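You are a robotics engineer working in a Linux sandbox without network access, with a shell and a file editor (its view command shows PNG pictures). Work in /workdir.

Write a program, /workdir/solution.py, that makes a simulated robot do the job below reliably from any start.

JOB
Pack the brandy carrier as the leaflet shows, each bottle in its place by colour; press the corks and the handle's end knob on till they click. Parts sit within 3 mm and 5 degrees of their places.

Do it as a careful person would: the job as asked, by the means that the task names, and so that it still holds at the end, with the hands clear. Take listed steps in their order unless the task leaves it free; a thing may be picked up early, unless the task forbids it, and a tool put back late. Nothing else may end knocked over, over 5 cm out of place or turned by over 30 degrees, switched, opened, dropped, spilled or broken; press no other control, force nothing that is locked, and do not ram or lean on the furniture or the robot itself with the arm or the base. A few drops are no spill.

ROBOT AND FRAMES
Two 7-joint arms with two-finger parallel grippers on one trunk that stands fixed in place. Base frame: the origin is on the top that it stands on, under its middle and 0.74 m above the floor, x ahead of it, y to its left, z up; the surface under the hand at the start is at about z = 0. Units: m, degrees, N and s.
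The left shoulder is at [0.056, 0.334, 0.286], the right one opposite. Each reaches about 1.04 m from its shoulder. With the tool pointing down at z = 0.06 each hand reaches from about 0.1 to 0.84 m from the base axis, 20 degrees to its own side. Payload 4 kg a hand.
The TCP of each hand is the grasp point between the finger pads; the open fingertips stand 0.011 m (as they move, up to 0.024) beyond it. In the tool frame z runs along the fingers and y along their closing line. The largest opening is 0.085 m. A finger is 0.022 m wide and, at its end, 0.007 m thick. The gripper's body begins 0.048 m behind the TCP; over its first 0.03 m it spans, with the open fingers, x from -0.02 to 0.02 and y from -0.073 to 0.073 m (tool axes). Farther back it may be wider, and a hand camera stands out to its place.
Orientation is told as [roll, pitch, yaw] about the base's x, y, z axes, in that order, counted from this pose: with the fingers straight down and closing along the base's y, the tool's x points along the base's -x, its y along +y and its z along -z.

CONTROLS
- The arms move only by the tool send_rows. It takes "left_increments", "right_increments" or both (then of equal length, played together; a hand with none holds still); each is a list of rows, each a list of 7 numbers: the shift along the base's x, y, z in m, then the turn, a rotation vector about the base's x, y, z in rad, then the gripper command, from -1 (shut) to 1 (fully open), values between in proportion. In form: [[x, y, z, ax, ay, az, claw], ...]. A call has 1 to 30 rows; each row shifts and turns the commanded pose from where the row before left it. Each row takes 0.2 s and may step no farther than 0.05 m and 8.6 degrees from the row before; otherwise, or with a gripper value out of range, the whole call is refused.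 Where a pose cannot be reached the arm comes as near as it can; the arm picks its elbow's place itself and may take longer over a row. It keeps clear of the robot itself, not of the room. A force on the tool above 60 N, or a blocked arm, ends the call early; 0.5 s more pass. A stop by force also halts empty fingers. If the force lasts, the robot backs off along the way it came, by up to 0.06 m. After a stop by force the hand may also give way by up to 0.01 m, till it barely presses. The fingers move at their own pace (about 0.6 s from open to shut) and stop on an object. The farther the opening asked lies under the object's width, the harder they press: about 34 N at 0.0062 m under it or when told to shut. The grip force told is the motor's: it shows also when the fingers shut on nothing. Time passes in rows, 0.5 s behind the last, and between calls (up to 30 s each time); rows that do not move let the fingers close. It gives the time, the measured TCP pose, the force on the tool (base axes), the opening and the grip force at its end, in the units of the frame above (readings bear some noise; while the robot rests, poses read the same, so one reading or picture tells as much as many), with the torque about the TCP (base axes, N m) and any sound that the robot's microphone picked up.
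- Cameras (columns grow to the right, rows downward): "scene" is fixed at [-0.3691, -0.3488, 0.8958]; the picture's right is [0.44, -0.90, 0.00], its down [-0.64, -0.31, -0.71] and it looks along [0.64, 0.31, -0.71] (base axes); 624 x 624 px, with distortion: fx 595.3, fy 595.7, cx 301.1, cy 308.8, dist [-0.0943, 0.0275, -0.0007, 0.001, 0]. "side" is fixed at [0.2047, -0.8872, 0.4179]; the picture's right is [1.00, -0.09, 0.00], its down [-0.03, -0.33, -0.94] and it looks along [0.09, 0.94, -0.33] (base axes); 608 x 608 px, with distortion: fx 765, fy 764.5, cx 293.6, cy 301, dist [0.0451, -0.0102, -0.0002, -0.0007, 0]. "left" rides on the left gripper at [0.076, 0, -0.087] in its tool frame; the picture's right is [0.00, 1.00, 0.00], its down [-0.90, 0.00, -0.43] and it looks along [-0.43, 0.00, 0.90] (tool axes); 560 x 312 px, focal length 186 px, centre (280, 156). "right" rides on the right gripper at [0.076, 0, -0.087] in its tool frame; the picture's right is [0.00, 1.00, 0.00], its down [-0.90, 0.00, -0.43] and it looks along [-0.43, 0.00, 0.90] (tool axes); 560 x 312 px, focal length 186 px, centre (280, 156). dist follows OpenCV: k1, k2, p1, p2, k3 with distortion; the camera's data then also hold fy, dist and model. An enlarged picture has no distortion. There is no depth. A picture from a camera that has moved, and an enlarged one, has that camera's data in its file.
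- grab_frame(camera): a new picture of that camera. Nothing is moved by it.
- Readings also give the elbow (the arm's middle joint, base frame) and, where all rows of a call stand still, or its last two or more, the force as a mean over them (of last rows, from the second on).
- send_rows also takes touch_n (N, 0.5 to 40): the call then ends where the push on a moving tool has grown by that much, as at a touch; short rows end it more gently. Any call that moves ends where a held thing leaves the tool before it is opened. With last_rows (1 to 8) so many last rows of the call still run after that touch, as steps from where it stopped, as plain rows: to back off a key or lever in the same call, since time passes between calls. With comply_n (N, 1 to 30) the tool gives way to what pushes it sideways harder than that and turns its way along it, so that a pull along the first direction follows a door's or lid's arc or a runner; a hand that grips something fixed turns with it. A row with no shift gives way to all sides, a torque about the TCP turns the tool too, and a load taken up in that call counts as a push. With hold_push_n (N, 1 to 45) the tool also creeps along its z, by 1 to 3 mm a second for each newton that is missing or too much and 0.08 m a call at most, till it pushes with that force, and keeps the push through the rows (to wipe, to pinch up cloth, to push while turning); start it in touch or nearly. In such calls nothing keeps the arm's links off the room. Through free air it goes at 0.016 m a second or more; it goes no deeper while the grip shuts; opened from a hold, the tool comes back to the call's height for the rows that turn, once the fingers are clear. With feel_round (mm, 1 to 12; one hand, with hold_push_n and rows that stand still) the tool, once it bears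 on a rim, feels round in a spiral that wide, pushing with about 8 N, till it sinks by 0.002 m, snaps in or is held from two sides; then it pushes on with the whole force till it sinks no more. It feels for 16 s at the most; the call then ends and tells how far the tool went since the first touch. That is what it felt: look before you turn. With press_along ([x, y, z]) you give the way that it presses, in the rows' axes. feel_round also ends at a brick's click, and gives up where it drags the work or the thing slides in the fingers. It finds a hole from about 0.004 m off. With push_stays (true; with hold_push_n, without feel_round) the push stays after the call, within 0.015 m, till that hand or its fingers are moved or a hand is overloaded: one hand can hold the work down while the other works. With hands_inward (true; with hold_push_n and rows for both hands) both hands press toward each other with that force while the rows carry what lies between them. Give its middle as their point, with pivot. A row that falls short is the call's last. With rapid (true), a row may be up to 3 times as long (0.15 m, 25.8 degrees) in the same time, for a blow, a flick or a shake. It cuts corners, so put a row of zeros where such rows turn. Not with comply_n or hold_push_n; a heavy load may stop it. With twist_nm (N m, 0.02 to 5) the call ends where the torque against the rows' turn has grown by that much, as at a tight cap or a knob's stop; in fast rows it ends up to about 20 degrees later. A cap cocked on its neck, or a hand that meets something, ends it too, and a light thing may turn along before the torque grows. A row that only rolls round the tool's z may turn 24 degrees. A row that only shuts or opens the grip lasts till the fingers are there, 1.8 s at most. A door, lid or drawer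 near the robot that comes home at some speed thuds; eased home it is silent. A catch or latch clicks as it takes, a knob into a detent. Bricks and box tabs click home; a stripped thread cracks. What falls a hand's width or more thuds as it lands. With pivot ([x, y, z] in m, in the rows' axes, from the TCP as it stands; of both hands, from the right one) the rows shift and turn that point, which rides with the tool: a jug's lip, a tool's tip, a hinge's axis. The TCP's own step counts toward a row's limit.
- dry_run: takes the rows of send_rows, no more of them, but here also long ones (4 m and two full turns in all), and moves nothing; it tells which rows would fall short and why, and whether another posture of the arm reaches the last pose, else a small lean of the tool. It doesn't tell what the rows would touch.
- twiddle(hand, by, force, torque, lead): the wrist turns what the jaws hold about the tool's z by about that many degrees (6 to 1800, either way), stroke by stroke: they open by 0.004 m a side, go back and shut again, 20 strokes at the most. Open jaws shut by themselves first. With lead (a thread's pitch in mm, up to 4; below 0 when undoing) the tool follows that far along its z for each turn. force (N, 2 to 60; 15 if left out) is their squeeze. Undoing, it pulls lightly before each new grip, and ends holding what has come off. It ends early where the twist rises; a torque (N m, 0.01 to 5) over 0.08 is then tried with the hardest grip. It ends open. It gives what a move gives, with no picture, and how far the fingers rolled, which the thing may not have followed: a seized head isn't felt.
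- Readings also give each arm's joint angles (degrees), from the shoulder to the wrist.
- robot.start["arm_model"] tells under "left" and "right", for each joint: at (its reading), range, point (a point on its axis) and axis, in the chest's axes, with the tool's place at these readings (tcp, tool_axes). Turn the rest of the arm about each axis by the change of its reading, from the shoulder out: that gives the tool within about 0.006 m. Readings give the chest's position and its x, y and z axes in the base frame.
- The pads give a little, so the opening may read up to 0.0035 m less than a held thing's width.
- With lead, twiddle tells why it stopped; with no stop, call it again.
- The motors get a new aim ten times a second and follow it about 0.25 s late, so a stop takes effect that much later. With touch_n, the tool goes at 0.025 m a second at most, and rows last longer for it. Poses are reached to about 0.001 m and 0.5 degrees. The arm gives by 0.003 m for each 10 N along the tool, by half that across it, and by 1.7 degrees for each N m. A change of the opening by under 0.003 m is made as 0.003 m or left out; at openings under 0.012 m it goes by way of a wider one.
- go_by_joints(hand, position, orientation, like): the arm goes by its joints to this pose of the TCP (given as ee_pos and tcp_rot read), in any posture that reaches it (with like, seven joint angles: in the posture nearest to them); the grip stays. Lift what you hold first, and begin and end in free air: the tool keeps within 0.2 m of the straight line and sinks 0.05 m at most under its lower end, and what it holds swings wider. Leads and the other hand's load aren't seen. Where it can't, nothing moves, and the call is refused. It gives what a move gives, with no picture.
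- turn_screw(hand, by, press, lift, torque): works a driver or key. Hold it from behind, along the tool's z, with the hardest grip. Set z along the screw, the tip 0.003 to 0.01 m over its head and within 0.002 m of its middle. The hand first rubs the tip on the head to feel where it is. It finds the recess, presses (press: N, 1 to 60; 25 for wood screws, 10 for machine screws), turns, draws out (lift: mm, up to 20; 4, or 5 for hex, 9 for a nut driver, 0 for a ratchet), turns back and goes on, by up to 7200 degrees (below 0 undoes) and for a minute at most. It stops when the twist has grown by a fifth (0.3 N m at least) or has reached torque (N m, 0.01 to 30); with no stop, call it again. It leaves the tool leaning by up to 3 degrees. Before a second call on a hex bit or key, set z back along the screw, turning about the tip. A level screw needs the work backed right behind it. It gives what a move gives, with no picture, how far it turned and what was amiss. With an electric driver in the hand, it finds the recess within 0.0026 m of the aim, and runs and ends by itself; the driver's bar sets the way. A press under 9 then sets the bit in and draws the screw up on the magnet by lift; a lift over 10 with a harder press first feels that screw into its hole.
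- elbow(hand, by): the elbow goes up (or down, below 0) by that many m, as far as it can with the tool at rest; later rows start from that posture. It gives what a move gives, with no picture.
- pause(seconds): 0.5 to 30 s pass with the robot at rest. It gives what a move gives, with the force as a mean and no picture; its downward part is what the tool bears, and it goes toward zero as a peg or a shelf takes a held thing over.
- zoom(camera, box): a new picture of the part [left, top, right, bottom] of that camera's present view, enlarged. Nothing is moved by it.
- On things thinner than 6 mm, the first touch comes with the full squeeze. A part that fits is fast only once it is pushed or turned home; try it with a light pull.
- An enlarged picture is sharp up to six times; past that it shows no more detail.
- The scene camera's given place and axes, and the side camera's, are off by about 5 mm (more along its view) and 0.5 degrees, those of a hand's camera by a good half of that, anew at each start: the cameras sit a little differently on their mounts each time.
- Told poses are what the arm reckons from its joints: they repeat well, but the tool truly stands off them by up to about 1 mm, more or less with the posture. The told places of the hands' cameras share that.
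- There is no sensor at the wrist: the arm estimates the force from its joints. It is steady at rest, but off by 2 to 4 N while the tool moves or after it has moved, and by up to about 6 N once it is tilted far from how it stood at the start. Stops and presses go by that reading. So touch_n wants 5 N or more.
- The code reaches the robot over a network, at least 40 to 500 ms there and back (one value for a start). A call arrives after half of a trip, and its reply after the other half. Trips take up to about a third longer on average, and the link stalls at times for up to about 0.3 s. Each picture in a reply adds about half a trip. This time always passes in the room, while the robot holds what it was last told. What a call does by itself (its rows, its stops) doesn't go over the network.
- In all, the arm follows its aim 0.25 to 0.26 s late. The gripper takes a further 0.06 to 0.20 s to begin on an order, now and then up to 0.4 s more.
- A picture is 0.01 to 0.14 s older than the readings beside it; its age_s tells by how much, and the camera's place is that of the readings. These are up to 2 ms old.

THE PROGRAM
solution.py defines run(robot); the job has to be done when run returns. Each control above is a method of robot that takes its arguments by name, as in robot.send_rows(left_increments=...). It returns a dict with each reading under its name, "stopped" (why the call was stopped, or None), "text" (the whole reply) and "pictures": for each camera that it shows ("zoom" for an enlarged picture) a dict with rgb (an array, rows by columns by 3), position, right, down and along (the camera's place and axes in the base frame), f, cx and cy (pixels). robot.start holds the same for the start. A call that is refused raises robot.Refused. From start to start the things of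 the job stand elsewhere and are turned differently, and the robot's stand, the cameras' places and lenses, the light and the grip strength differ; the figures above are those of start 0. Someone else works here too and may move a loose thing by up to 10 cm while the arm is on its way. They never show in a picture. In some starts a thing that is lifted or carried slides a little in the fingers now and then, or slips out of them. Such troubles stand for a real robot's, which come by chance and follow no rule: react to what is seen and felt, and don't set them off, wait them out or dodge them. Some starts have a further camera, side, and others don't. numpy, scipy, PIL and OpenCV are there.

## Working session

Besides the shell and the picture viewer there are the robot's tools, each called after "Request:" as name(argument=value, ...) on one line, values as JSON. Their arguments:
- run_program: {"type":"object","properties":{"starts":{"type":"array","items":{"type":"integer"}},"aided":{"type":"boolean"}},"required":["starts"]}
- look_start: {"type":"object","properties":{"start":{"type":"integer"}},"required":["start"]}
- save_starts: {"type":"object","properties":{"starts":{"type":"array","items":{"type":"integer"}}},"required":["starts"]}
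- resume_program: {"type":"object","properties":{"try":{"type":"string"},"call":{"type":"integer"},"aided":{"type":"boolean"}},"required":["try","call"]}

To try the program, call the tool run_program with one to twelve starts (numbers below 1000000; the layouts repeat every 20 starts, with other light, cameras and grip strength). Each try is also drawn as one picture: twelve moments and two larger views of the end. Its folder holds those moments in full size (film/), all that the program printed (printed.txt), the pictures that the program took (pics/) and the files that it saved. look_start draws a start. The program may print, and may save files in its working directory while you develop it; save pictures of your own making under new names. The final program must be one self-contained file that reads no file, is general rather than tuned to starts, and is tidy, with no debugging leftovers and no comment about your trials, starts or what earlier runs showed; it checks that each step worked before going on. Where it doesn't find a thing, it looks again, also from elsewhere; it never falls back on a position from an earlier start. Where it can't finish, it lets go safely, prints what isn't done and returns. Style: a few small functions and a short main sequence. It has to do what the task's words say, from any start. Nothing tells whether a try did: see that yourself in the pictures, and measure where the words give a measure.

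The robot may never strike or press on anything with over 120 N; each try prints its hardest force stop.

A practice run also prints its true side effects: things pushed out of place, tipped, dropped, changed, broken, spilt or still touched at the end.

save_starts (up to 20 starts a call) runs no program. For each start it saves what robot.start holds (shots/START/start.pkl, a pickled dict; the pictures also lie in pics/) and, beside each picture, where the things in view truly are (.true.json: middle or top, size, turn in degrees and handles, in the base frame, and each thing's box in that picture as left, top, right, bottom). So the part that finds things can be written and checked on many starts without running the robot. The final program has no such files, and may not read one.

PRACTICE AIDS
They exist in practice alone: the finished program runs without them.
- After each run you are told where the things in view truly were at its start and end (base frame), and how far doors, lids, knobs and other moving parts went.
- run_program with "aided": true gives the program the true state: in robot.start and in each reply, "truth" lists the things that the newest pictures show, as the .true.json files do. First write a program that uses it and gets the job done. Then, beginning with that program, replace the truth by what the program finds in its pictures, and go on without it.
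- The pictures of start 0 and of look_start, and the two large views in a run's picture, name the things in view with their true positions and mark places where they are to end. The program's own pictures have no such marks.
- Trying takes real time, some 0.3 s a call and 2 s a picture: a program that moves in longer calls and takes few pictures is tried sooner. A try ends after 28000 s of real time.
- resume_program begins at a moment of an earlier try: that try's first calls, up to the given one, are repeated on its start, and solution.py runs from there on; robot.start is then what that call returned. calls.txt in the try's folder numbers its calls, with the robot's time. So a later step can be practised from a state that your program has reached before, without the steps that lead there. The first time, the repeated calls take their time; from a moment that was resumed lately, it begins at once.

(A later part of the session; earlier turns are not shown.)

Request:
run_program(starts=[0,2,4,7], aided=true)

```text
start 0: the program ran to its end; ended at 95 s after 47 calls; force stops 0; side effects: none; picture: runs/007_start0/film.png
truly, at the start (base frame, m): bottle carrier middle [0.213, 0.096, 0.085], turned -72.0 degrees; divider card middle [0.32, -0.075, 0.029], turned 0.0 degrees; divider card middle [0.32, -0.125, 0.029], turned 0.0 degrees; plum brandy bottle middle [0.33, 0.452, 0.059], turned -128.0 degrees; quince brandy bottle middle [0.243, 0.439, 0.059], turned 46.0 degrees; sage brandy bottle middle [0.101, 0.204, 0.059], turned 18.0 degrees; cherry liqueur bottle middle [0.347, 0.353, 0.059], turned -63.0 degrees; walnut liqueur bottle middle [0.393, 0.147, 0.059], turned -49.0 degrees; fig brandy bottle middle [0.183, 0.306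, 0.059], turned -41.0 degrees; handle rod middle [0.401, -0.2, 0.026], turned 0.0 degrees; cork middle [0.062, 0.08, 0.013], turned 35.0 degrees; cork middle [0.272, -0.03, 0.013], turned -87.0 degrees; cork middle [0.377, -0.368, 0.013], turned 68.0 degrees; cork middle [0.396, 0.058, 0.013], turned -163.0 degrees; cork middle [0.257, -0.235, 0.013], turned -28.0 degrees; cork middle [0.066, -0.065, 0.013], turned 93.0 degrees
truly, at the end (base frame, m): bottle carrier middle [0.213, 0.096, 0.085], turned -72.0 degrees; divider card middle [0.32, -0.075, 0.029], turned 0.0 degrees; divider card middle [0.32, -0.125, 0.029], turned 0.0 degrees; plum brandy bottle middle [0.33, 0.452, 0.059], turned -128.0 degrees; quince brandy bottle middle [0.243, 0.439, 0.059], turned 46.0 degrees; sage brandy bottle middle [0.101, 0.204, 0.059], turned 18.0 degrees; cherry liqueur bottle middle [0.347, 0.353, 0.059], turned -63.0 degrees; walnut liqueur bottle middle [0.393, 0.147, 0.059], turned -49.0 degrees; fig brandy bottle middle [0.183, 0.306, 0.059], turned -41.0 degrees; handle rod middle [0.401, -0.2, 0.026], turned 0.0 degrees; cork middle [0.062, 0.08, 0.013], turned 35.0 degrees; cork middle [0.272, -0.03, 0.013], turned -87.0 degrees; cork middle [0.377, -0.368, 0.013], turned 68.0 degrees; cork middle [0.396, 0.058, 0.013], turned -163.0 degrees; cork middle [0.257, -0.235, 0.013], turned -28.0 degrees; cork middle [0.066, -0.065, 0.013], turned 93.0 degrees
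0.33 -0.3   0.38] err [-0.2 -0.4  0.5] [ 16 -17   5 109   4  74 -12] (array([-2., 73., -9.]), np.float64(0.02))  [-1.0, -0.4, 0.2] 
move l [0.38 0.22 0.38] err [ 0.3  0.5 -0.2] [-36  33 -85  80  19 102 114] (array([  -8.,  100., -148.]), np.float64(0.19))  [-0.6, 0.0, -1.5] 
move r [ 0.38 -0.22  0.38] err [-0.9 -0.2 -0.1] [ 26  12  18  82 -11 100 152] (array([  8., 100., 148.]), np.float64(0.02))  [-2.1, 1.1, 1.0] 
move l [0.25 0.5  0.38] err [ 0.4  0.3 -0.1] [-114  -14  -53   99  -11   90   62] (array([  0.,  88., -42.]), np.float64(0.1))  [0.3, -0.6, 1.4] 
move r [ 0.192 -0.093  0.163] err [-0.7  0.2  0.1] [ 55   8  -6 129   1  43  88] (array([ 0., 43., 89.]), np.float64(0.01))  [-0.2, 0.9, 0.4] 
move r [ 0.187 -0.079  0.125] err [-0.8 -0.1 -0.5] [ 66  23  -4 120   8  52  14] (array([-7., 52., 16.]), np.float64(0.01))  [-0.1, -0.7, 0.7] 
move r [ 0.182 -0.093  0.163] err [-0.5  0.  -0.1] [ 61   8  -2 130   0  43 -32] (array([  0.,  43., -33.]), np.float64(0.01))  [-0.9, -0.7, 1.3] 
move r [ 0.167 -0.078  0.22 ] err [-0.6 -0.6 -0.3] [  68    4  -10  121   12   59 -114] (array([ -11.,   59., -114.]), np.float64(0.01))  [-2.0, 1.1, 0.0] 
move r [ 0.187 -0.085  0.163] err [-0.6 -0.1  0.3] [  66    8    4  129   -1   43 -152] (array([   0.,   43., -153.]), np.float64(0.0))  [-1.5, -0.7, 0.7] 
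move r [ 0.268 -0.09   0.205] err [-1.1 -0.3 -0.4] [ 40  20   4 107 -14  70 -30] (array([ 13.,  70., -31.]), np.float64(0.0))  [-0.5, 0.2, 2.9] 
move r [ 0.25 -0.5   0.38] err [-0.7  0.1 -0.4] [  5 -12  37 102   7  88  31] (array([ 0., 88., 42.]), np.float64(0.07))  [-1.1, 1.3, 0.8] 
move l [ 0.192 -0.087  0.163] err [0.4 0.3 0.8] [ -82  -32 -137  100  -25   59  104] (array([ -0.,  53., -78.]), np.float64(0.12))  [-0.3, 0.6, 0.4] 
move l [ 0.187 -0.101  0.125] err [-0.3  1.   0.3] [ -79  -49 -129   84  -29   77   44] (array([  4.,  69., -12.]), np.float64(0.16))  [-1.2, 0.2, -0.8] 
move l [ 0.182 -0.087  0.163] err [0.9 0.6 0.1] [ -68  -42 -111  100  -42   68   -1] (array([ 0., 53., 44.]), np.float64(0.21))  [-1.1, 1.0, 0.6] 
move l [ 0.167 -0.102  0.22 ] err [0.5 0.1 0.9] [ -61  -40 -113   90  -27   74  -80] (array([ 10.,  68., 117.]), np.float64(0.18))  [0.3, -0.2, -0.2] 
move l [ 0.187 -0.095  0.163] err [0.7 0.7 0.9] [ -69  -43 -112   98  -43   69 -121] (array([ -0.,  53., 163.]), np.float64(0.2))  [1.1, -0.6, -0.1] 
move l [ 0.268 -0.09   0.205] err [0.1 0.1 0.4] [-106  -40 -139   80  -37   88  -28] (array([-16.,  77.,  48.]), np.float64(0.11))  [-0.7, -0.5, -0.5]

start 2: the program ran to its end; ended at 70 s after 44 calls; force stops 0; side effects: none; picture: runs/007_start2/film.png
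truly, at the start (base frame, m): bottle carrier middle [0.379, 0.031, 0.085], turned -92.0 degrees; divider card middle [0.42, -0.125, 0.029], turned 0.0 degrees; divider card middle [0.42, -0.175, 0.029], turned 0.0 degrees; plum brandy bottle middle [0.431, 0.362, 0.059], turned 115.0 degrees; quince brandy bottle middle [0.288, 0.35, 0.059], turned 172.0 degrees; sage brandy bottle middle [0.305, 0.203, 0.059], turned 36.0 degrees; cherry liqueur bottle middle [0.34, 0.285, 0.059], turned -75.0 degrees; walnut liqueur bottle middle [0.444, 0.195, 0.059], turned 112.0 degrees; fig brandy bottle middle [0.173, 0.273, 0.059], turned -71.0 degrees; handle rod middle [0.501, -0.25, 0.026], turned 0.0 degrees; cork middle [0.638, -0.167, 0.013], turned -155.0 degrees; cork middle [0.134, -0.212, 0.013], turned 26.0 degrees; cork middle [0.499, -0.021, 0.013], turned -110.0 degrees; cork middle [0.192, -0.218, 0.013], turned -26.0 degrees; cork middle [0.331, -0.277, 0.013], turned -113.0 degrees; cork middle [0.221, 0.093, 0.013], turned 17.0 degrees
truly, at the end (base frame, m): bottle carrier middle [0.379, 0.031, 0.085], turned -92.0 degrees; divider card middle [0.42, -0.125, 0.029], turned 0.0 degrees; divider card middle [0.42, -0.175, 0.029], turned 0.0 degrees; plum brandy bottle middle [0.431, 0.362, 0.059], turned 115.0 degrees; quince brandy bottle middle [0.288, 0.35, 0.059], turned 172.0 degrees; sage brandy bottle middle [0.305, 0.203, 0.059], turned 36.0 degrees; cherry liqueur bottle middle [0.34, 0.285, 0.059], turned -75.0 degrees; walnut liqueur bottle middle [0.444, 0.195, 0.059], turned 112.0 degrees; fig brandy bottle middle [0.173, 0.273, 0.059], turned -71.0 degrees; handle rod middle [0.501, -0.25, 0.026], turned 0.0 degrees; cork middle [0.638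, -0.167, 0.013], turned -155.0 degrees; cork middle [0.134, -0.212, 0.013], turned 26.0 degrees; cork middle [0.499, -0.021, 0.013], turned -110.0 degrees; cork middle [0.192, -0.218, 0.013], turned -26.0 degrees; cork middle [0.331, -0.277, 0.013], turned -113.0 degrees; cork middle [0.221, 0.093, 0.013], turned 17.0 degrees
12  51  31] (array([-12.,  51.,  30.]), np.float64(0.0))  [0.3, 0.1, 1.1] 
move r [ 0.282 -0.143  0.163] err [-0.8 -0.3 -0. ] [ 45  10   6 127  -2  44  -7] (array([  0.,  44., -10.]), np.float64(0.0))  [-0.4, 0.1, 1.6] 
move r [ 0.267 -0.128  0.22 ] err [-1.3 -0.3 -0. ] [ 54   3  -1 122  12  54 -92] (array([-12.,  55., -92.]), np.float64(0.01))  [-0.5, -1.1, 1.2] 
move r [ 0.287 -0.135  0.163] err [-0.1 -0.1  0.2] [  50   11   11  125   -3   44 -127] (array([   0.,   44., -131.]), np.float64(0.01))  [0.1, 0.6, 1.8] 
move r [ 0.368 -0.14   0.205] err [-0.8  0.2  0.2] [ 26  27   2  95  -9  77 -21] (array([  8.,  77., -21.]), np.float64(0.0))  [-1.1, 1.3, 0.7] 
move r [ 0.25 -0.5   0.38] err [-0.5 -0.1  0.3] [ -9 -10  27 101   4  88  36] (array([ 0., 88., 42.]), np.float64(0.04))  [-0.8, 0.6, 0.1] 
move l [ 0.292 -0.137  0.163] err [ 60.  473.9 214.3] [ -49   50 -124   94   43  117  176] (array([  0.,  61., -86.]), np.float64(0.48))  [0.8, -1.6, 0.6] ['left hand out of reach, approached as far as the arm can: row 2 (row 2: joint 6, 7 at its end (1 is at the shoulder); short by 0.011 m and 7.0 degrees)']
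move l [ 0.287 -0.151  0.125] err [ 66.4 480.7 249.2] [ -48   51 -125   94   44  118  175] (array([  6.,  79., -20.]), np.float64(0.55))  [0.2, 0.7, 0.5] ['left hand out of reach, approached as far as the arm can: row 2 (row 2: joint 6, 7 at its end (1 is at the shoulder); short by 0.006 m and 2.0 degrees)']
move l [ 0.282 -0.137  0.163] err [ 72.1 463.9 209.6] [ -47   51 -124   94   44  117  176] (array([ 0., 60., 35.]), np.float64(0.48))  [0.9, 0.7, -0.1] ['left hand out of reach, approached as far as the arm can: row 2 (row 2: joint 6, 7 at its end (1 is at the shoulder); short by 0.01 m and 4.0 degrees)']
move l [ 0.267 -0.152  0.22 ] err [ 94.2 462.9 146. ] [ -43   52 -124   94   45  118  175] (array([ 10.,  72., 106.]), np.float64(0.5))  [0.9, 2.8, 0.5] ['left hand out of reach, approached as far as the arm can: row 2 (row 2: joint 6, 7 at its end (1 is at the shoulder); short by 0.008 m and 2.0 degrees)']
move l [ 0.287 -0.145  0.163] err [-0.6  0.   0.7] [ 30  66 -87  81  66  91 160] (array([  0.,  61., 154.]), np.float64(0.28))  [1.5, 1.8, 0.7] 
move l [ 0.368 -0.14   0.205] err [-57.  -24.5  34.3] [  35   78 -119   70   88  118  176] (array([-15.,  92.,  47.]), np.float64(0.22))  [1.2, -0.6, 0.9] ['left hand out of reach, approached as far as the arm can: row 6 (row 6: joint 6, 7 at its end (1 is at the shoulder); short by 0.009 m and 5.0 degrees)']

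start 4: the program ran to its end; ended at 93 s after 47 calls; force stops 0; side effects: none; picture: runs/007_start4/film.png
truly, at the start (base frame, m): bottle carrier middle [0.287, 0.117, 0.085], turned 75.0 degrees; divider card middle [0.42, -0.075, 0.029], turned 0.0 degrees; divider card middle [0.42, -0.125, 0.029], turned 0.0 degrees; plum brandy bottle middle [0.455, 0.439, 0.059], turned -137.0 degrees; quince brandy bottle middle [0.208, 0.362, 0.059], turned -132.0 degrees; sage brandy bottle middle [0.217, 0.281, 0.059], turned -82.0 degrees; cherry liqueur bottle middle [0.505, 0.255, 0.059], turned -106.0 degrees; walnut liqueur bottle middle [0.525, 0.352, 0.059], turned -156.0 degrees; fig brandy bottle middle [0.304, 0.268, 0.059], turned -79.0 degrees; handle rod middle [0.501, -0.2, 0.026], turned 0.0 degrees; cork middle [0.163, -0.042, 0.013], turned -98.0 degrees; cork middle [0.252, -0.237, 0.013], turned 26.0 degrees; cork middle [0.162, -0.197, 0.013], turned 44.0 degrees; cork middle [0.383, -0.243, 0.013], turned 144.0 degrees; cork middle [0.435, 0.068, 0.013], turned -18.0 degrees; cork middle [0.345, -0.041, 0.013], turned -85.0 degrees
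truly, at the end (base frame, m): bottle carrier middle [0.287, 0.117, 0.085], turned 75.0 degrees; divider card middle [0.42, -0.075, 0.029], turned 0.0 degrees; divider card middle [0.42, -0.125, 0.029], turned 0.0 degrees; plum brandy bottle middle [0.455, 0.439, 0.059], turned -137.0 degrees; quince brandy bottle middle [0.208, 0.362, 0.059], turned -132.0 degrees; sage brandy bottle middle [0.217, 0.281, 0.059], turned -82.0 degrees; cherry liqueur bottle middle [0.505, 0.255, 0.059], turned -106.0 degrees; walnut liqueur bottle middle [0.525, 0.352, 0.059], turned -156.0 degrees; fig brandy bottle middle [0.304, 0.268, 0.059], turned -79.0 degrees; handle rod middle [0.501, -0.2, 0.026], turned 0.0 degrees; cork middle [0.163, -0.042, 0.013], turned -98.0 degrees; cork middle [0.252, -0.237, 0.013], turned 26.0 degrees; cork middle [0.162, -0.197, 0.013], turned 44.0 degrees; cork middle [0.383, -0.243, 0.013], turned 144.0 degrees; cork middle [0.435, 0.068, 0.013], turned -18.0 degrees; cork middle [0.345, -0.041, 0.013], turned -85.0 degrees
14))  [0.4, -2.5, -1.7] 
move r [ 0.33 -0.3   0.38] err [ 0.2 -0.2 -0.2] [-10 -17 -12 108  -3  73  -2] (array([-2., 73., -9.]), np.float64(0.04))  [-0.2, 0.5, 2.7] 
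move l [0.38 0.22 0.38] err [0.3 0.4 0.1] [-24  18 -50  80   3  99 134] (array([  -8.,  100., -148.]), np.float64(0.08))  [-2.3, -0.3, 0.5] 
move r [ 0.38 -0.22  0.38] err [ 0.2  0.3 -0.8] [  4  13 -10  81  -6  99 146] (array([  8., 100., 148.]), np.float64(0.02))  [0.4, 0.0, -0.1] 
move l [0.25 0.5  0.38] err [-0.3  0.  -0.1] [-62  -8 -16 100  -2  88  46] (array([  0.,  88., -42.]), np.float64(0.02))  [1.9, -1.1, -0.7] 
move r [ 0.292 -0.093  0.163] err [-0.8  0.  -0.4] [ 29  16 -20 119   7  46  97] (array([ -0.,  46., 104.]), np.float64(0.04))  [0.3, 1.2, 1.2] 
move r [ 0.287 -0.079  0.125] err [ 0.3 -0.2 -0.4] [ 48  28 -10 111  16  56  22] (array([-10.,  54.,  27.]), np.float64(0.03))  [1.8, 0.2, 0.4] 
move r [ 0.282 -0.093  0.163] err [ 0.1 -0.1 -1.1] [ 43  14  -4 120   1  46 -18] (array([  0.,  45., -17.]), np.float64(0.01))  [0.9, 1.6, 1.3] 
move r [ 0.267 -0.078  0.22 ] err [-0.3 -0.3 -0.3] [ 57   9  -4 116  13  57 -98] (array([-12.,  56., -97.]), np.float64(0.01))  [0.5, 2.0, 1.6] 
move r [ 0.287 -0.085  0.163] err [ 0.6  0.3 -0.1] [  54   15    8  119   -3   46 -134] (array([  -0.,   46., -137.]), np.float64(0.01))  [1.4, 0.8, 1.6] 
move r [ 0.368 -0.09   0.205] err [ 0.4  0.1 -0.4] [ 26  30  -5  90  -8  77 -29] (array([ 10.,  78., -26.]), np.float64(0.02))  [1.6, 1.0, 0.4] 
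move r [ 0.25 -0.5   0.38] err [ 0.7  0.2 -0.7] [-18  -9  20 101   3  88  37] (array([ 0., 88., 42.]), np.float64(0.03))  [3.9, -0.2, 0.9] 
move l [ 0.292 -0.087  0.163] err [-0.9  0.1 -0. ] [ 30  42 -53  92  36  65  58] (array([  0.,  56., -89.]), np.float64(0.16))  [-0.5, -0.4, 0.1] 
move l [ 0.287 -0.101  0.125] err [-0.1  0.6 -0.9] [ 48  49 -34  77  30  78   3] (array([  6.,  72., -21.]), np.float64(0.11))  [0.7, -1.4, -0.3] 
move l [ 0.282 -0.087  0.163] err [-0.4  0.7 -0.4] [ 46  33 -24  93  15  57 -45] (array([-0., 56., 32.]), np.float64(0.07))  [-3.0, 0.7, 0.3] 
move l [ 0.267 -0.102  0.22 ] err [-0.8  0.4 -0.5] [  66   29   -8   86   14   68 -108] (array([ 11.,  68., 105.]), np.float64(0.02))  [0.5, -0.5, -0.7] 
move l [ 0.287 -0.095  0.163] err [-0.4  0.5 -0.1] [  63   31    2   92   -2   57 -150] (array([  0.,  57., 152.]), np.float64(0.0))  [-0.2, -0.4, 0.2] 
move l [ 0.368 -0.09   0.205] err [-0.1  0.3 -0.8] [ 35  46 -23  63   0  86 -52] (array([-14.,  87.,  43.]), np.float64(0.06))  [-1.3, 1.4, 1.6]

start 7: the program ran to its end; ended at 98 s after 48 calls; force stops 0; side effects: none; picture: runs/007_start7/film.png
truly, at the start (base frame, m): bottle carrier middle [0.387, -0.005, 0.085], turned 85.0 degrees; divider card middle [0.42, -0.175, 0.029], turned 0.0 degrees; divider card middle [0.42, -0.225, 0.029], turned 0.0 degrees; plum brandy bottle middle [0.495, 0.333, 0.059], turned -107.0 degrees; quince brandy bottle middle [0.299, 0.37, 0.059], turned 107.0 degrees; sage brandy bottle middle [0.213, 0.028, 0.059], turned -16.0 degrees; cherry liqueur bottle middle [0.469, 0.258, 0.059], turned -106.0 degrees; walnut liqueur bottle middle [0.452, 0.119, 0.059], turned -137.0 degrees; fig brandy bottle middle [0.304, 0.134,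 0.059], turned 84.0 degrees; handle rod middle [0.501, -0.3, 0.026], turned 0.0 degrees; cork middle [0.655, -0.116, 0.013], turned 143.0 degrees; cork middle [0.109, -0.146, 0.013], turned 140.0 degrees; cork middle [0.582, -0.181, 0.013], turned -112.0 degrees; cork middle [0.5, -0.075, 0.013], turned 115.0 degrees; cork middle [0.265, -0.065, 0.013], turned -53.0 degrees; cork middle [0.419, -0.361, 0.013], turned 45.0 degrees
truly, at the end (base frame, m): bottle carrier middle [0.387, -0.005, 0.085], turned 85.0 degrees; divider card middle [0.42, -0.175, 0.029], turned 0.0 degrees; divider card middle [0.42, -0.225, 0.029], turned 0.0 degrees; plum brandy bottle middle [0.495, 0.333, 0.059], turned -107.0 degrees; quince brandy bottle middle [0.299, 0.37, 0.059], turned 107.0 degrees; sage brandy bottle middle [0.213, 0.028, 0.059], turned -16.0 degrees; cherry liqueur bottle middle [0.469, 0.258, 0.059], turned -106.0 degrees; walnut liqueur bottle middle [0.452, 0.119, 0.059], turned -137.0 degrees; fig brandy bottle middle [0.304, 0.134, 0.059], turned 84.0 degrees; handle rod middle [0.501, -0.3, 0.026], turned 0.0 degrees; cork middle [0.655, -0.116, 0.013], turned 143.0 degrees; cork middle [0.109, -0.146, 0.013], turned 140.0 degrees; cork middle [0.582, -0.181, 0.013], turned -112.0 degrees; cork middle [0.5, -0.075, 0.013], turned 115.0 degrees; cork middle [0.265, -0.065, 0.013], turned -53.0 degrees; cork middle [0.419, -0.361, 0.013], turned 45.0 degrees
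ve r [ 0.33 -0.3   0.38] err [ 0.1  0.5 -0.2] [-86 -36 -40 108 -34  90  46] (array([-2., 73., -9.]), np.float64(0.29))  [1.9, 0.3, 0.2] 
move l [0.38 0.22 0.38] err [-0.2  0.2 -0.1] [  0  13 -15  81  -5  99 145] (array([  -8.,  100., -148.]), np.float64(0.03))  [0.1, 0.2, -0.2] 
move r [ 0.38 -0.22  0.38] err [0.4 0.1 0. ] [-131  -19 -122   80  -20  104  168] (array([  8., 100., 148.]), np.float64(0.1))  [0.0, -1.8, 0.5] 
move l [0.25 0.5  0.38] err [-0.3  0.2  0.3] [-27  -9  12 101   2  88  40] (array([  0.,  88., -42.]), np.float64(0.02))  [-1.0, 0.8, -0.1] 
move r [ 0.292 -0.193  0.163] err [-0.3  0.4 -0.2] [-104  -14 -122  128  -16   46  143] (array([ -0.,  43., 119.]), np.float64(0.09))  [1.6, 0.1, 1.8] 
move r [ 0.287 -0.179  0.125] err [-0.1  0.1 -0.7] [ -96  -30 -123  124  -15   48   72] (array([-14.,  47.,  34.]), np.float64(0.15))  [0.4, -1.1, 1.7] 
move r [ 0.282 -0.193  0.163] err [ 0.3 -0.2 -0.7] [ -92  -18 -106  129  -24   48   32] (array([ 0., 43., -2.]), np.float64(0.12))  [2.3, -0.7, -0.1] 
move r [ 0.267 -0.178  0.22 ] err [-0.2 -0.1 -0.3] [-60 -37 -68 126 -31  64 -23] (array([-12.,  53., -85.]), np.float64(0.28))  [1.3, -0.2, 3.1] 
move r [ 0.287 -0.185  0.163] err [-0.4 -0.  -0.2] [-88 -49 -75 128 -49  75 -54] (array([   0.,   43., -123.]), np.float64(0.33))  [1.3, -1.9, 0.9] 
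move r [ 0.368 -0.19   0.205] err [ 0.  -0.1 -0.2] [-124  -38 -116   97  -30   88   17] (array([  6.,  76., -16.]), np.float64(0.18))  [-0.9, -0.9, 0.7] 
move r [ 0.25 -0.5   0.38] err [-0.6 -0.4 -0.1] [-138   20 -119   99   18   91   17] (array([ 0., 88., 42.]), np.float64(0.14))  [1.1, -1.3, -0.5] 
move l [ 0.292 -0.187  0.163] err [-0.1  0.7 -1. ] [ 50  46 -31  72  23  69  69] (array([  0.,  66., -84.]), np.float64(0.09))  [-0.5, 1.0, 0.8] 
move l [ 0.287 -0.201  0.125] err [-0.4  0.7 -0.4] [ 64  58 -14  50  16  88  14] (array([  5.,  87., -19.]), np.float64(0.04))  [0.7, 0.1, 1.3] 
move l [ 0.282 -0.187  0.163] err [0.  0.1 0.6] [ 63  41  -7  73   5  66 -40] (array([-0., 66., 37.]), np.float64(0.02))  [-0.7, 0.1, 1.3] 
move l [ 0.267 -0.202  0.22 ] err [ 0.2  0.4 -0. ] [  79   41   10   64    3   77 -101] (array([ 10.,  78., 106.]), np.float64(0.02))  [-1.1, 0.9, 0.2] 
move l [ 0.287 -0.195  0.163] err [0.4 0.4 0.3] [  77   43   20   72  -14   68 -146] (array([  0.,  67., 157.]), np.float64(0.05))  [-0.3, 0.8, 0.9] 
move l [ 0.368 -0.19   0.205] err [-0.2  0.2 -0.8] [ 50  56  -4  38 -13  98 -53] (array([-16.,  98.,  52.]), np.float64(0.01))  [0.1, 2.3, -0.9]
```

```bash
cd /workdir && ls -la . dev runs && cat dev/probe.py
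```

```text
.:
total 44
drwxr-xr-x  8 agent agent 4096 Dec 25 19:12 .
drwxr-xr-x 22 root  root  4096 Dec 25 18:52 ..
drwxr-xr-x  2 agent agent 4096 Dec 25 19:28 dev
drwxr-xr-x  2 agent agent 4096 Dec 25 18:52 pics
drwxr-xr-x 11 agent agent 4096 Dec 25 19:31 runs
drwxr-xr-x 22 agent agent 4096 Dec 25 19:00 shots
-rw-r--r--  1 agent agent 5475 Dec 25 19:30 solution.py
drwxr-xr-x  3 agent agent 4096 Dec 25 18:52 start0
drwxr-xr-x  2 agent agent 4096 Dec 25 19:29 tmp

dev:
total 36
drwxr-xr-x 2 agent agent 4096 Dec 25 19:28 .
drwxr-xr-x 8 agent agent 4096 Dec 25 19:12 ..
-rw-r--r-- 1 agent agent 2273 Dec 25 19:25 cal2.py
-rw-r--r-- 1 agent agent 4098 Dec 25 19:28 dims.py
-rw-r--r-- 1 agent agent 1615 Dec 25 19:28 dims2.py
-rw-r--r-- 1 agent agent 3102 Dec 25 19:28 geom.py
-rw-r--r-- 1 agent agent 4454 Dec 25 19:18 probe.py

runs:
total 44
drwxr-xr-x 11 agent agent 4096 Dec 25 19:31 .
drwxr-xr-x  8 agent agent 4096 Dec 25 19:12 ..
drwxr-xr-x  4 agent agent 4096 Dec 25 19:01 002_start1
drwxr-xr-x  4 agent agent 4096 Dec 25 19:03 003_start1
drwxr-xr-x  4 agent agent 4096 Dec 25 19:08 004_start1
drwxr-xr-x  4 agent agent 4096 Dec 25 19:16 005_start1
drwxr-xr-x  4 agent agent 4096 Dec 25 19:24 006_start1
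drwxr-xr-x  4 agent agent 4096 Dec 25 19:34 007_start0
drwxr-xr-x  4 agent agent 4096 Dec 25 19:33 007_start2
drwxr-xr-x  4 agent agent 4096 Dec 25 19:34 007_start4
drwxr-xr-x  4 agent agent 4096 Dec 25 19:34 007_start7
import numpy as np, pickle, time
from scipy.spatial.transform import Rotation as Rot
np.set_printoptions(precision=4,suppress=True,linewidth=200)
F=np.diag([-1.,1,-1])
MOUNT=Rot.from_matrix(np.array([[0,1,0],[-0.9027,0,-0.4302],[-0.4302,0,0.9027]]).T).as_matrix(); T0=np.array([0.0762,0,-0.0868])
def ori(phi,tilt=0):
    return Rot.from_euler('z',phi,degrees=True).as_matrix()@np.diag([1.,-1,-1])@Rot.from_euler('y',tilt,degrees=True).as_matrix()
def wrap(a): return (a+180)%360-180
class H:
    shots=[]
    def __init__(s,robot,h):
        s.robot,s.h,s.g=robot,h,1; s.r=robot.start; s.p,s.R=s.read(); s.S=np.array([0.06,0.33 if h=='left' else -0.33,0.2858])
    def read(s):
        return np.array(s.r[s.h+'_ee_pos']),Rot.from_euler('xyz',s.r[s.h+'_tcp_rot'],degrees=True).as_matrix()@F
    def ik(s,p,R):
        z=R[:,2]; W=p-0.3097*z; v=W-s.S; d=np.linalg.norm(v)
        if not 0.265<d<0.72: return None
        az=np.arctan2(v[1],v[0]); e=np.arcsin(v[2]/d)+np.arccos((0.4208**2+d*d-0.3143**2)/(2*0.4208*d))
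        E=s.S+0.4208*np.array([np.cos(e)*np.cos(az),np.cos(e)*np.sin(az),np.sin(e)]); f=(W-E)/0.3143
        m=np.cross(f,z); m/=np.linalg.norm(m); n=np.array([-np.sin(az),np.cos(az),0])
        j=np.degrees([np.arctan2(np.cross(n,m)@f,n@m),np.arccos(f@z),np.arctan2(R[:,0]@m,R[:,0]@np.cross(z,m))])
        return (E,j) if abs(j[0])<100 and 12<j[1]<112 and abs(j[2])<170 else None
    def follow(s,poses,step=0.04,**k):
        rows=[]; p0,R0=s.p,s.R
        for p,R in poses:
            d=p-p0; w=Rot.from_matrix(R@R0.T).as_rotvec(); n=int(max(np.linalg.norm(d)/step,np.linalg.norm(w)/0.14))+1
            rows+=[[*(d/n),*(w/n),s.g]]*n; p0,R0=p,R
        for i in range(0,len(rows),30):
            s.r=r=s.robot.send_rows(**{s.h+'_increments':rows[i:i+30]},**k)
            bad=r['stopped'] or 'out of reach' in r['text']
            if bad: break
        p1,R1=s.read(); s.p,s.R=(p1,R1) if bad or k else (p,R)
        q=s.ik(p,R)
        print('move',s.h[0],p.round(3),'err',((p1-p)*1000).round(1),np.round(r[s.h+'_joint angles']).astype(int),q and (q[1].round(),round(np.linalg.norm(q[0]-r[s.h+'_elbow']),2)),r['stopped'] or '',r[s.h+'_force'],[l for l in r['text'].split('\n') if not l.startswith(('left_','right_','chest','time','head','left j','right j'))] or '')
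        return r
    def move(s,p,R=None,**k): return s.follow([(np.array(p,float),s.R if R is None else R)],**k)
    def polar(s,p,R):
        W=p-0.3097*R[:,2]-s.S; az=np.degrees(np.arctan2(W[1],W[0])); phi=np.degrees(np.arctan2(R[0,1],-R[1,1]))
        return np.array([az,np.hypot(*W[:2]),p[2],wrap(phi-az),np.degrees(np.arctan2(R[2,0],-R[2,2]))])
    def unpolar(s,q):
        R=ori(q[0]+q[3],q[4]); p=s.S+q[1]*np.array([np.cos(np.radians(q[0])),np.sin(np.radians(q[0])),0])+0.3097*R[:,2]; p[2]=q[2]; return p,R
    def go(s,p,R,z=0.22):
        p=np.array(p,float); a,b=s.polar(s.p,s.R),s.polar(p,R); a[2]=max(a[2],z); b[2]=max(b[2],z)
        n=int(np.max(np.abs(b-a)/[4,0.03,0.03,6,6]))+2
        path=[s.unpolar(q) for q in np.linspace(a,b,n)]+[(p,R)]
        if not all(s.ik(*q) for q in path[n//2:]): print('INFEASIBLE',p); return False
        s.follow(path); return True
    def grip(s,w):
        s.g=w/0.0425-1; r=s.move(s.p); print('  grip',w,r[s.h+'_grip_width'],r[s.h+'_grip_force'],r['time'])
    def shot(s,tag,box=None):
        r=s.robot.zoom(camera=s.h,box=box) if box else s.robot.grab_frame(camera=s.h)
        c=r['pictures']['zoom' if box else s.h]
        H.shots.append(dict(c,tag=tag,hand=s.h,width=s.r[s.h+'_grip_width'],read=s.read(),cmd=(s.p,s.R)))
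    def aim(s,tag,P,half):
        q=MOUNT.T@(s.R.T@(np.array(P)-s.p)-T0); u=280+186.2*q[0]/q[2]; v=156+186.2*q[1]/q[2]
        hh=min(max(186.2*half/q[2],26),156); w=hh*560/312; u=np.clip(u,w,560-w);v=np.clip(v,hh,312-hh)
        s.shot(tag,[int(u-w),int(v-hh),int(u+w),int(v+hh)])
    def fixed(s,tag,cam,P,half):
        c=s.robot.start['pictures'][cam]; d=np.array(P)-c['position']; z=d@c['along']; u=c['cx']+c['f']*(d@c['right'])/z; v=c['cy']+c['f']*(d@c['down'])/z; h=c['f']*half/z
        r=s.robot.zoom(camera=cam,box=[int(u-h),int(v-h),int(u+h),int(v+h)]); H.shots.append(dict(r['pictures']['zoom'],tag=tag,hand=cam,tool=(s.p,s.R),width=s.r[s.h+'_grip_width']))
    def view(s,tag,P,half,phi,tilt,dist,z=0.15):
        R=ori(phi,tilt)
        if s.go(np.array(P)-R@(T0+dist*MOUNT@[0,-0.15,1]),R,z): s.aim(tag,P,half)
def save(): pickle.dump(H.shots,open('shots.pkl','wb'))
```

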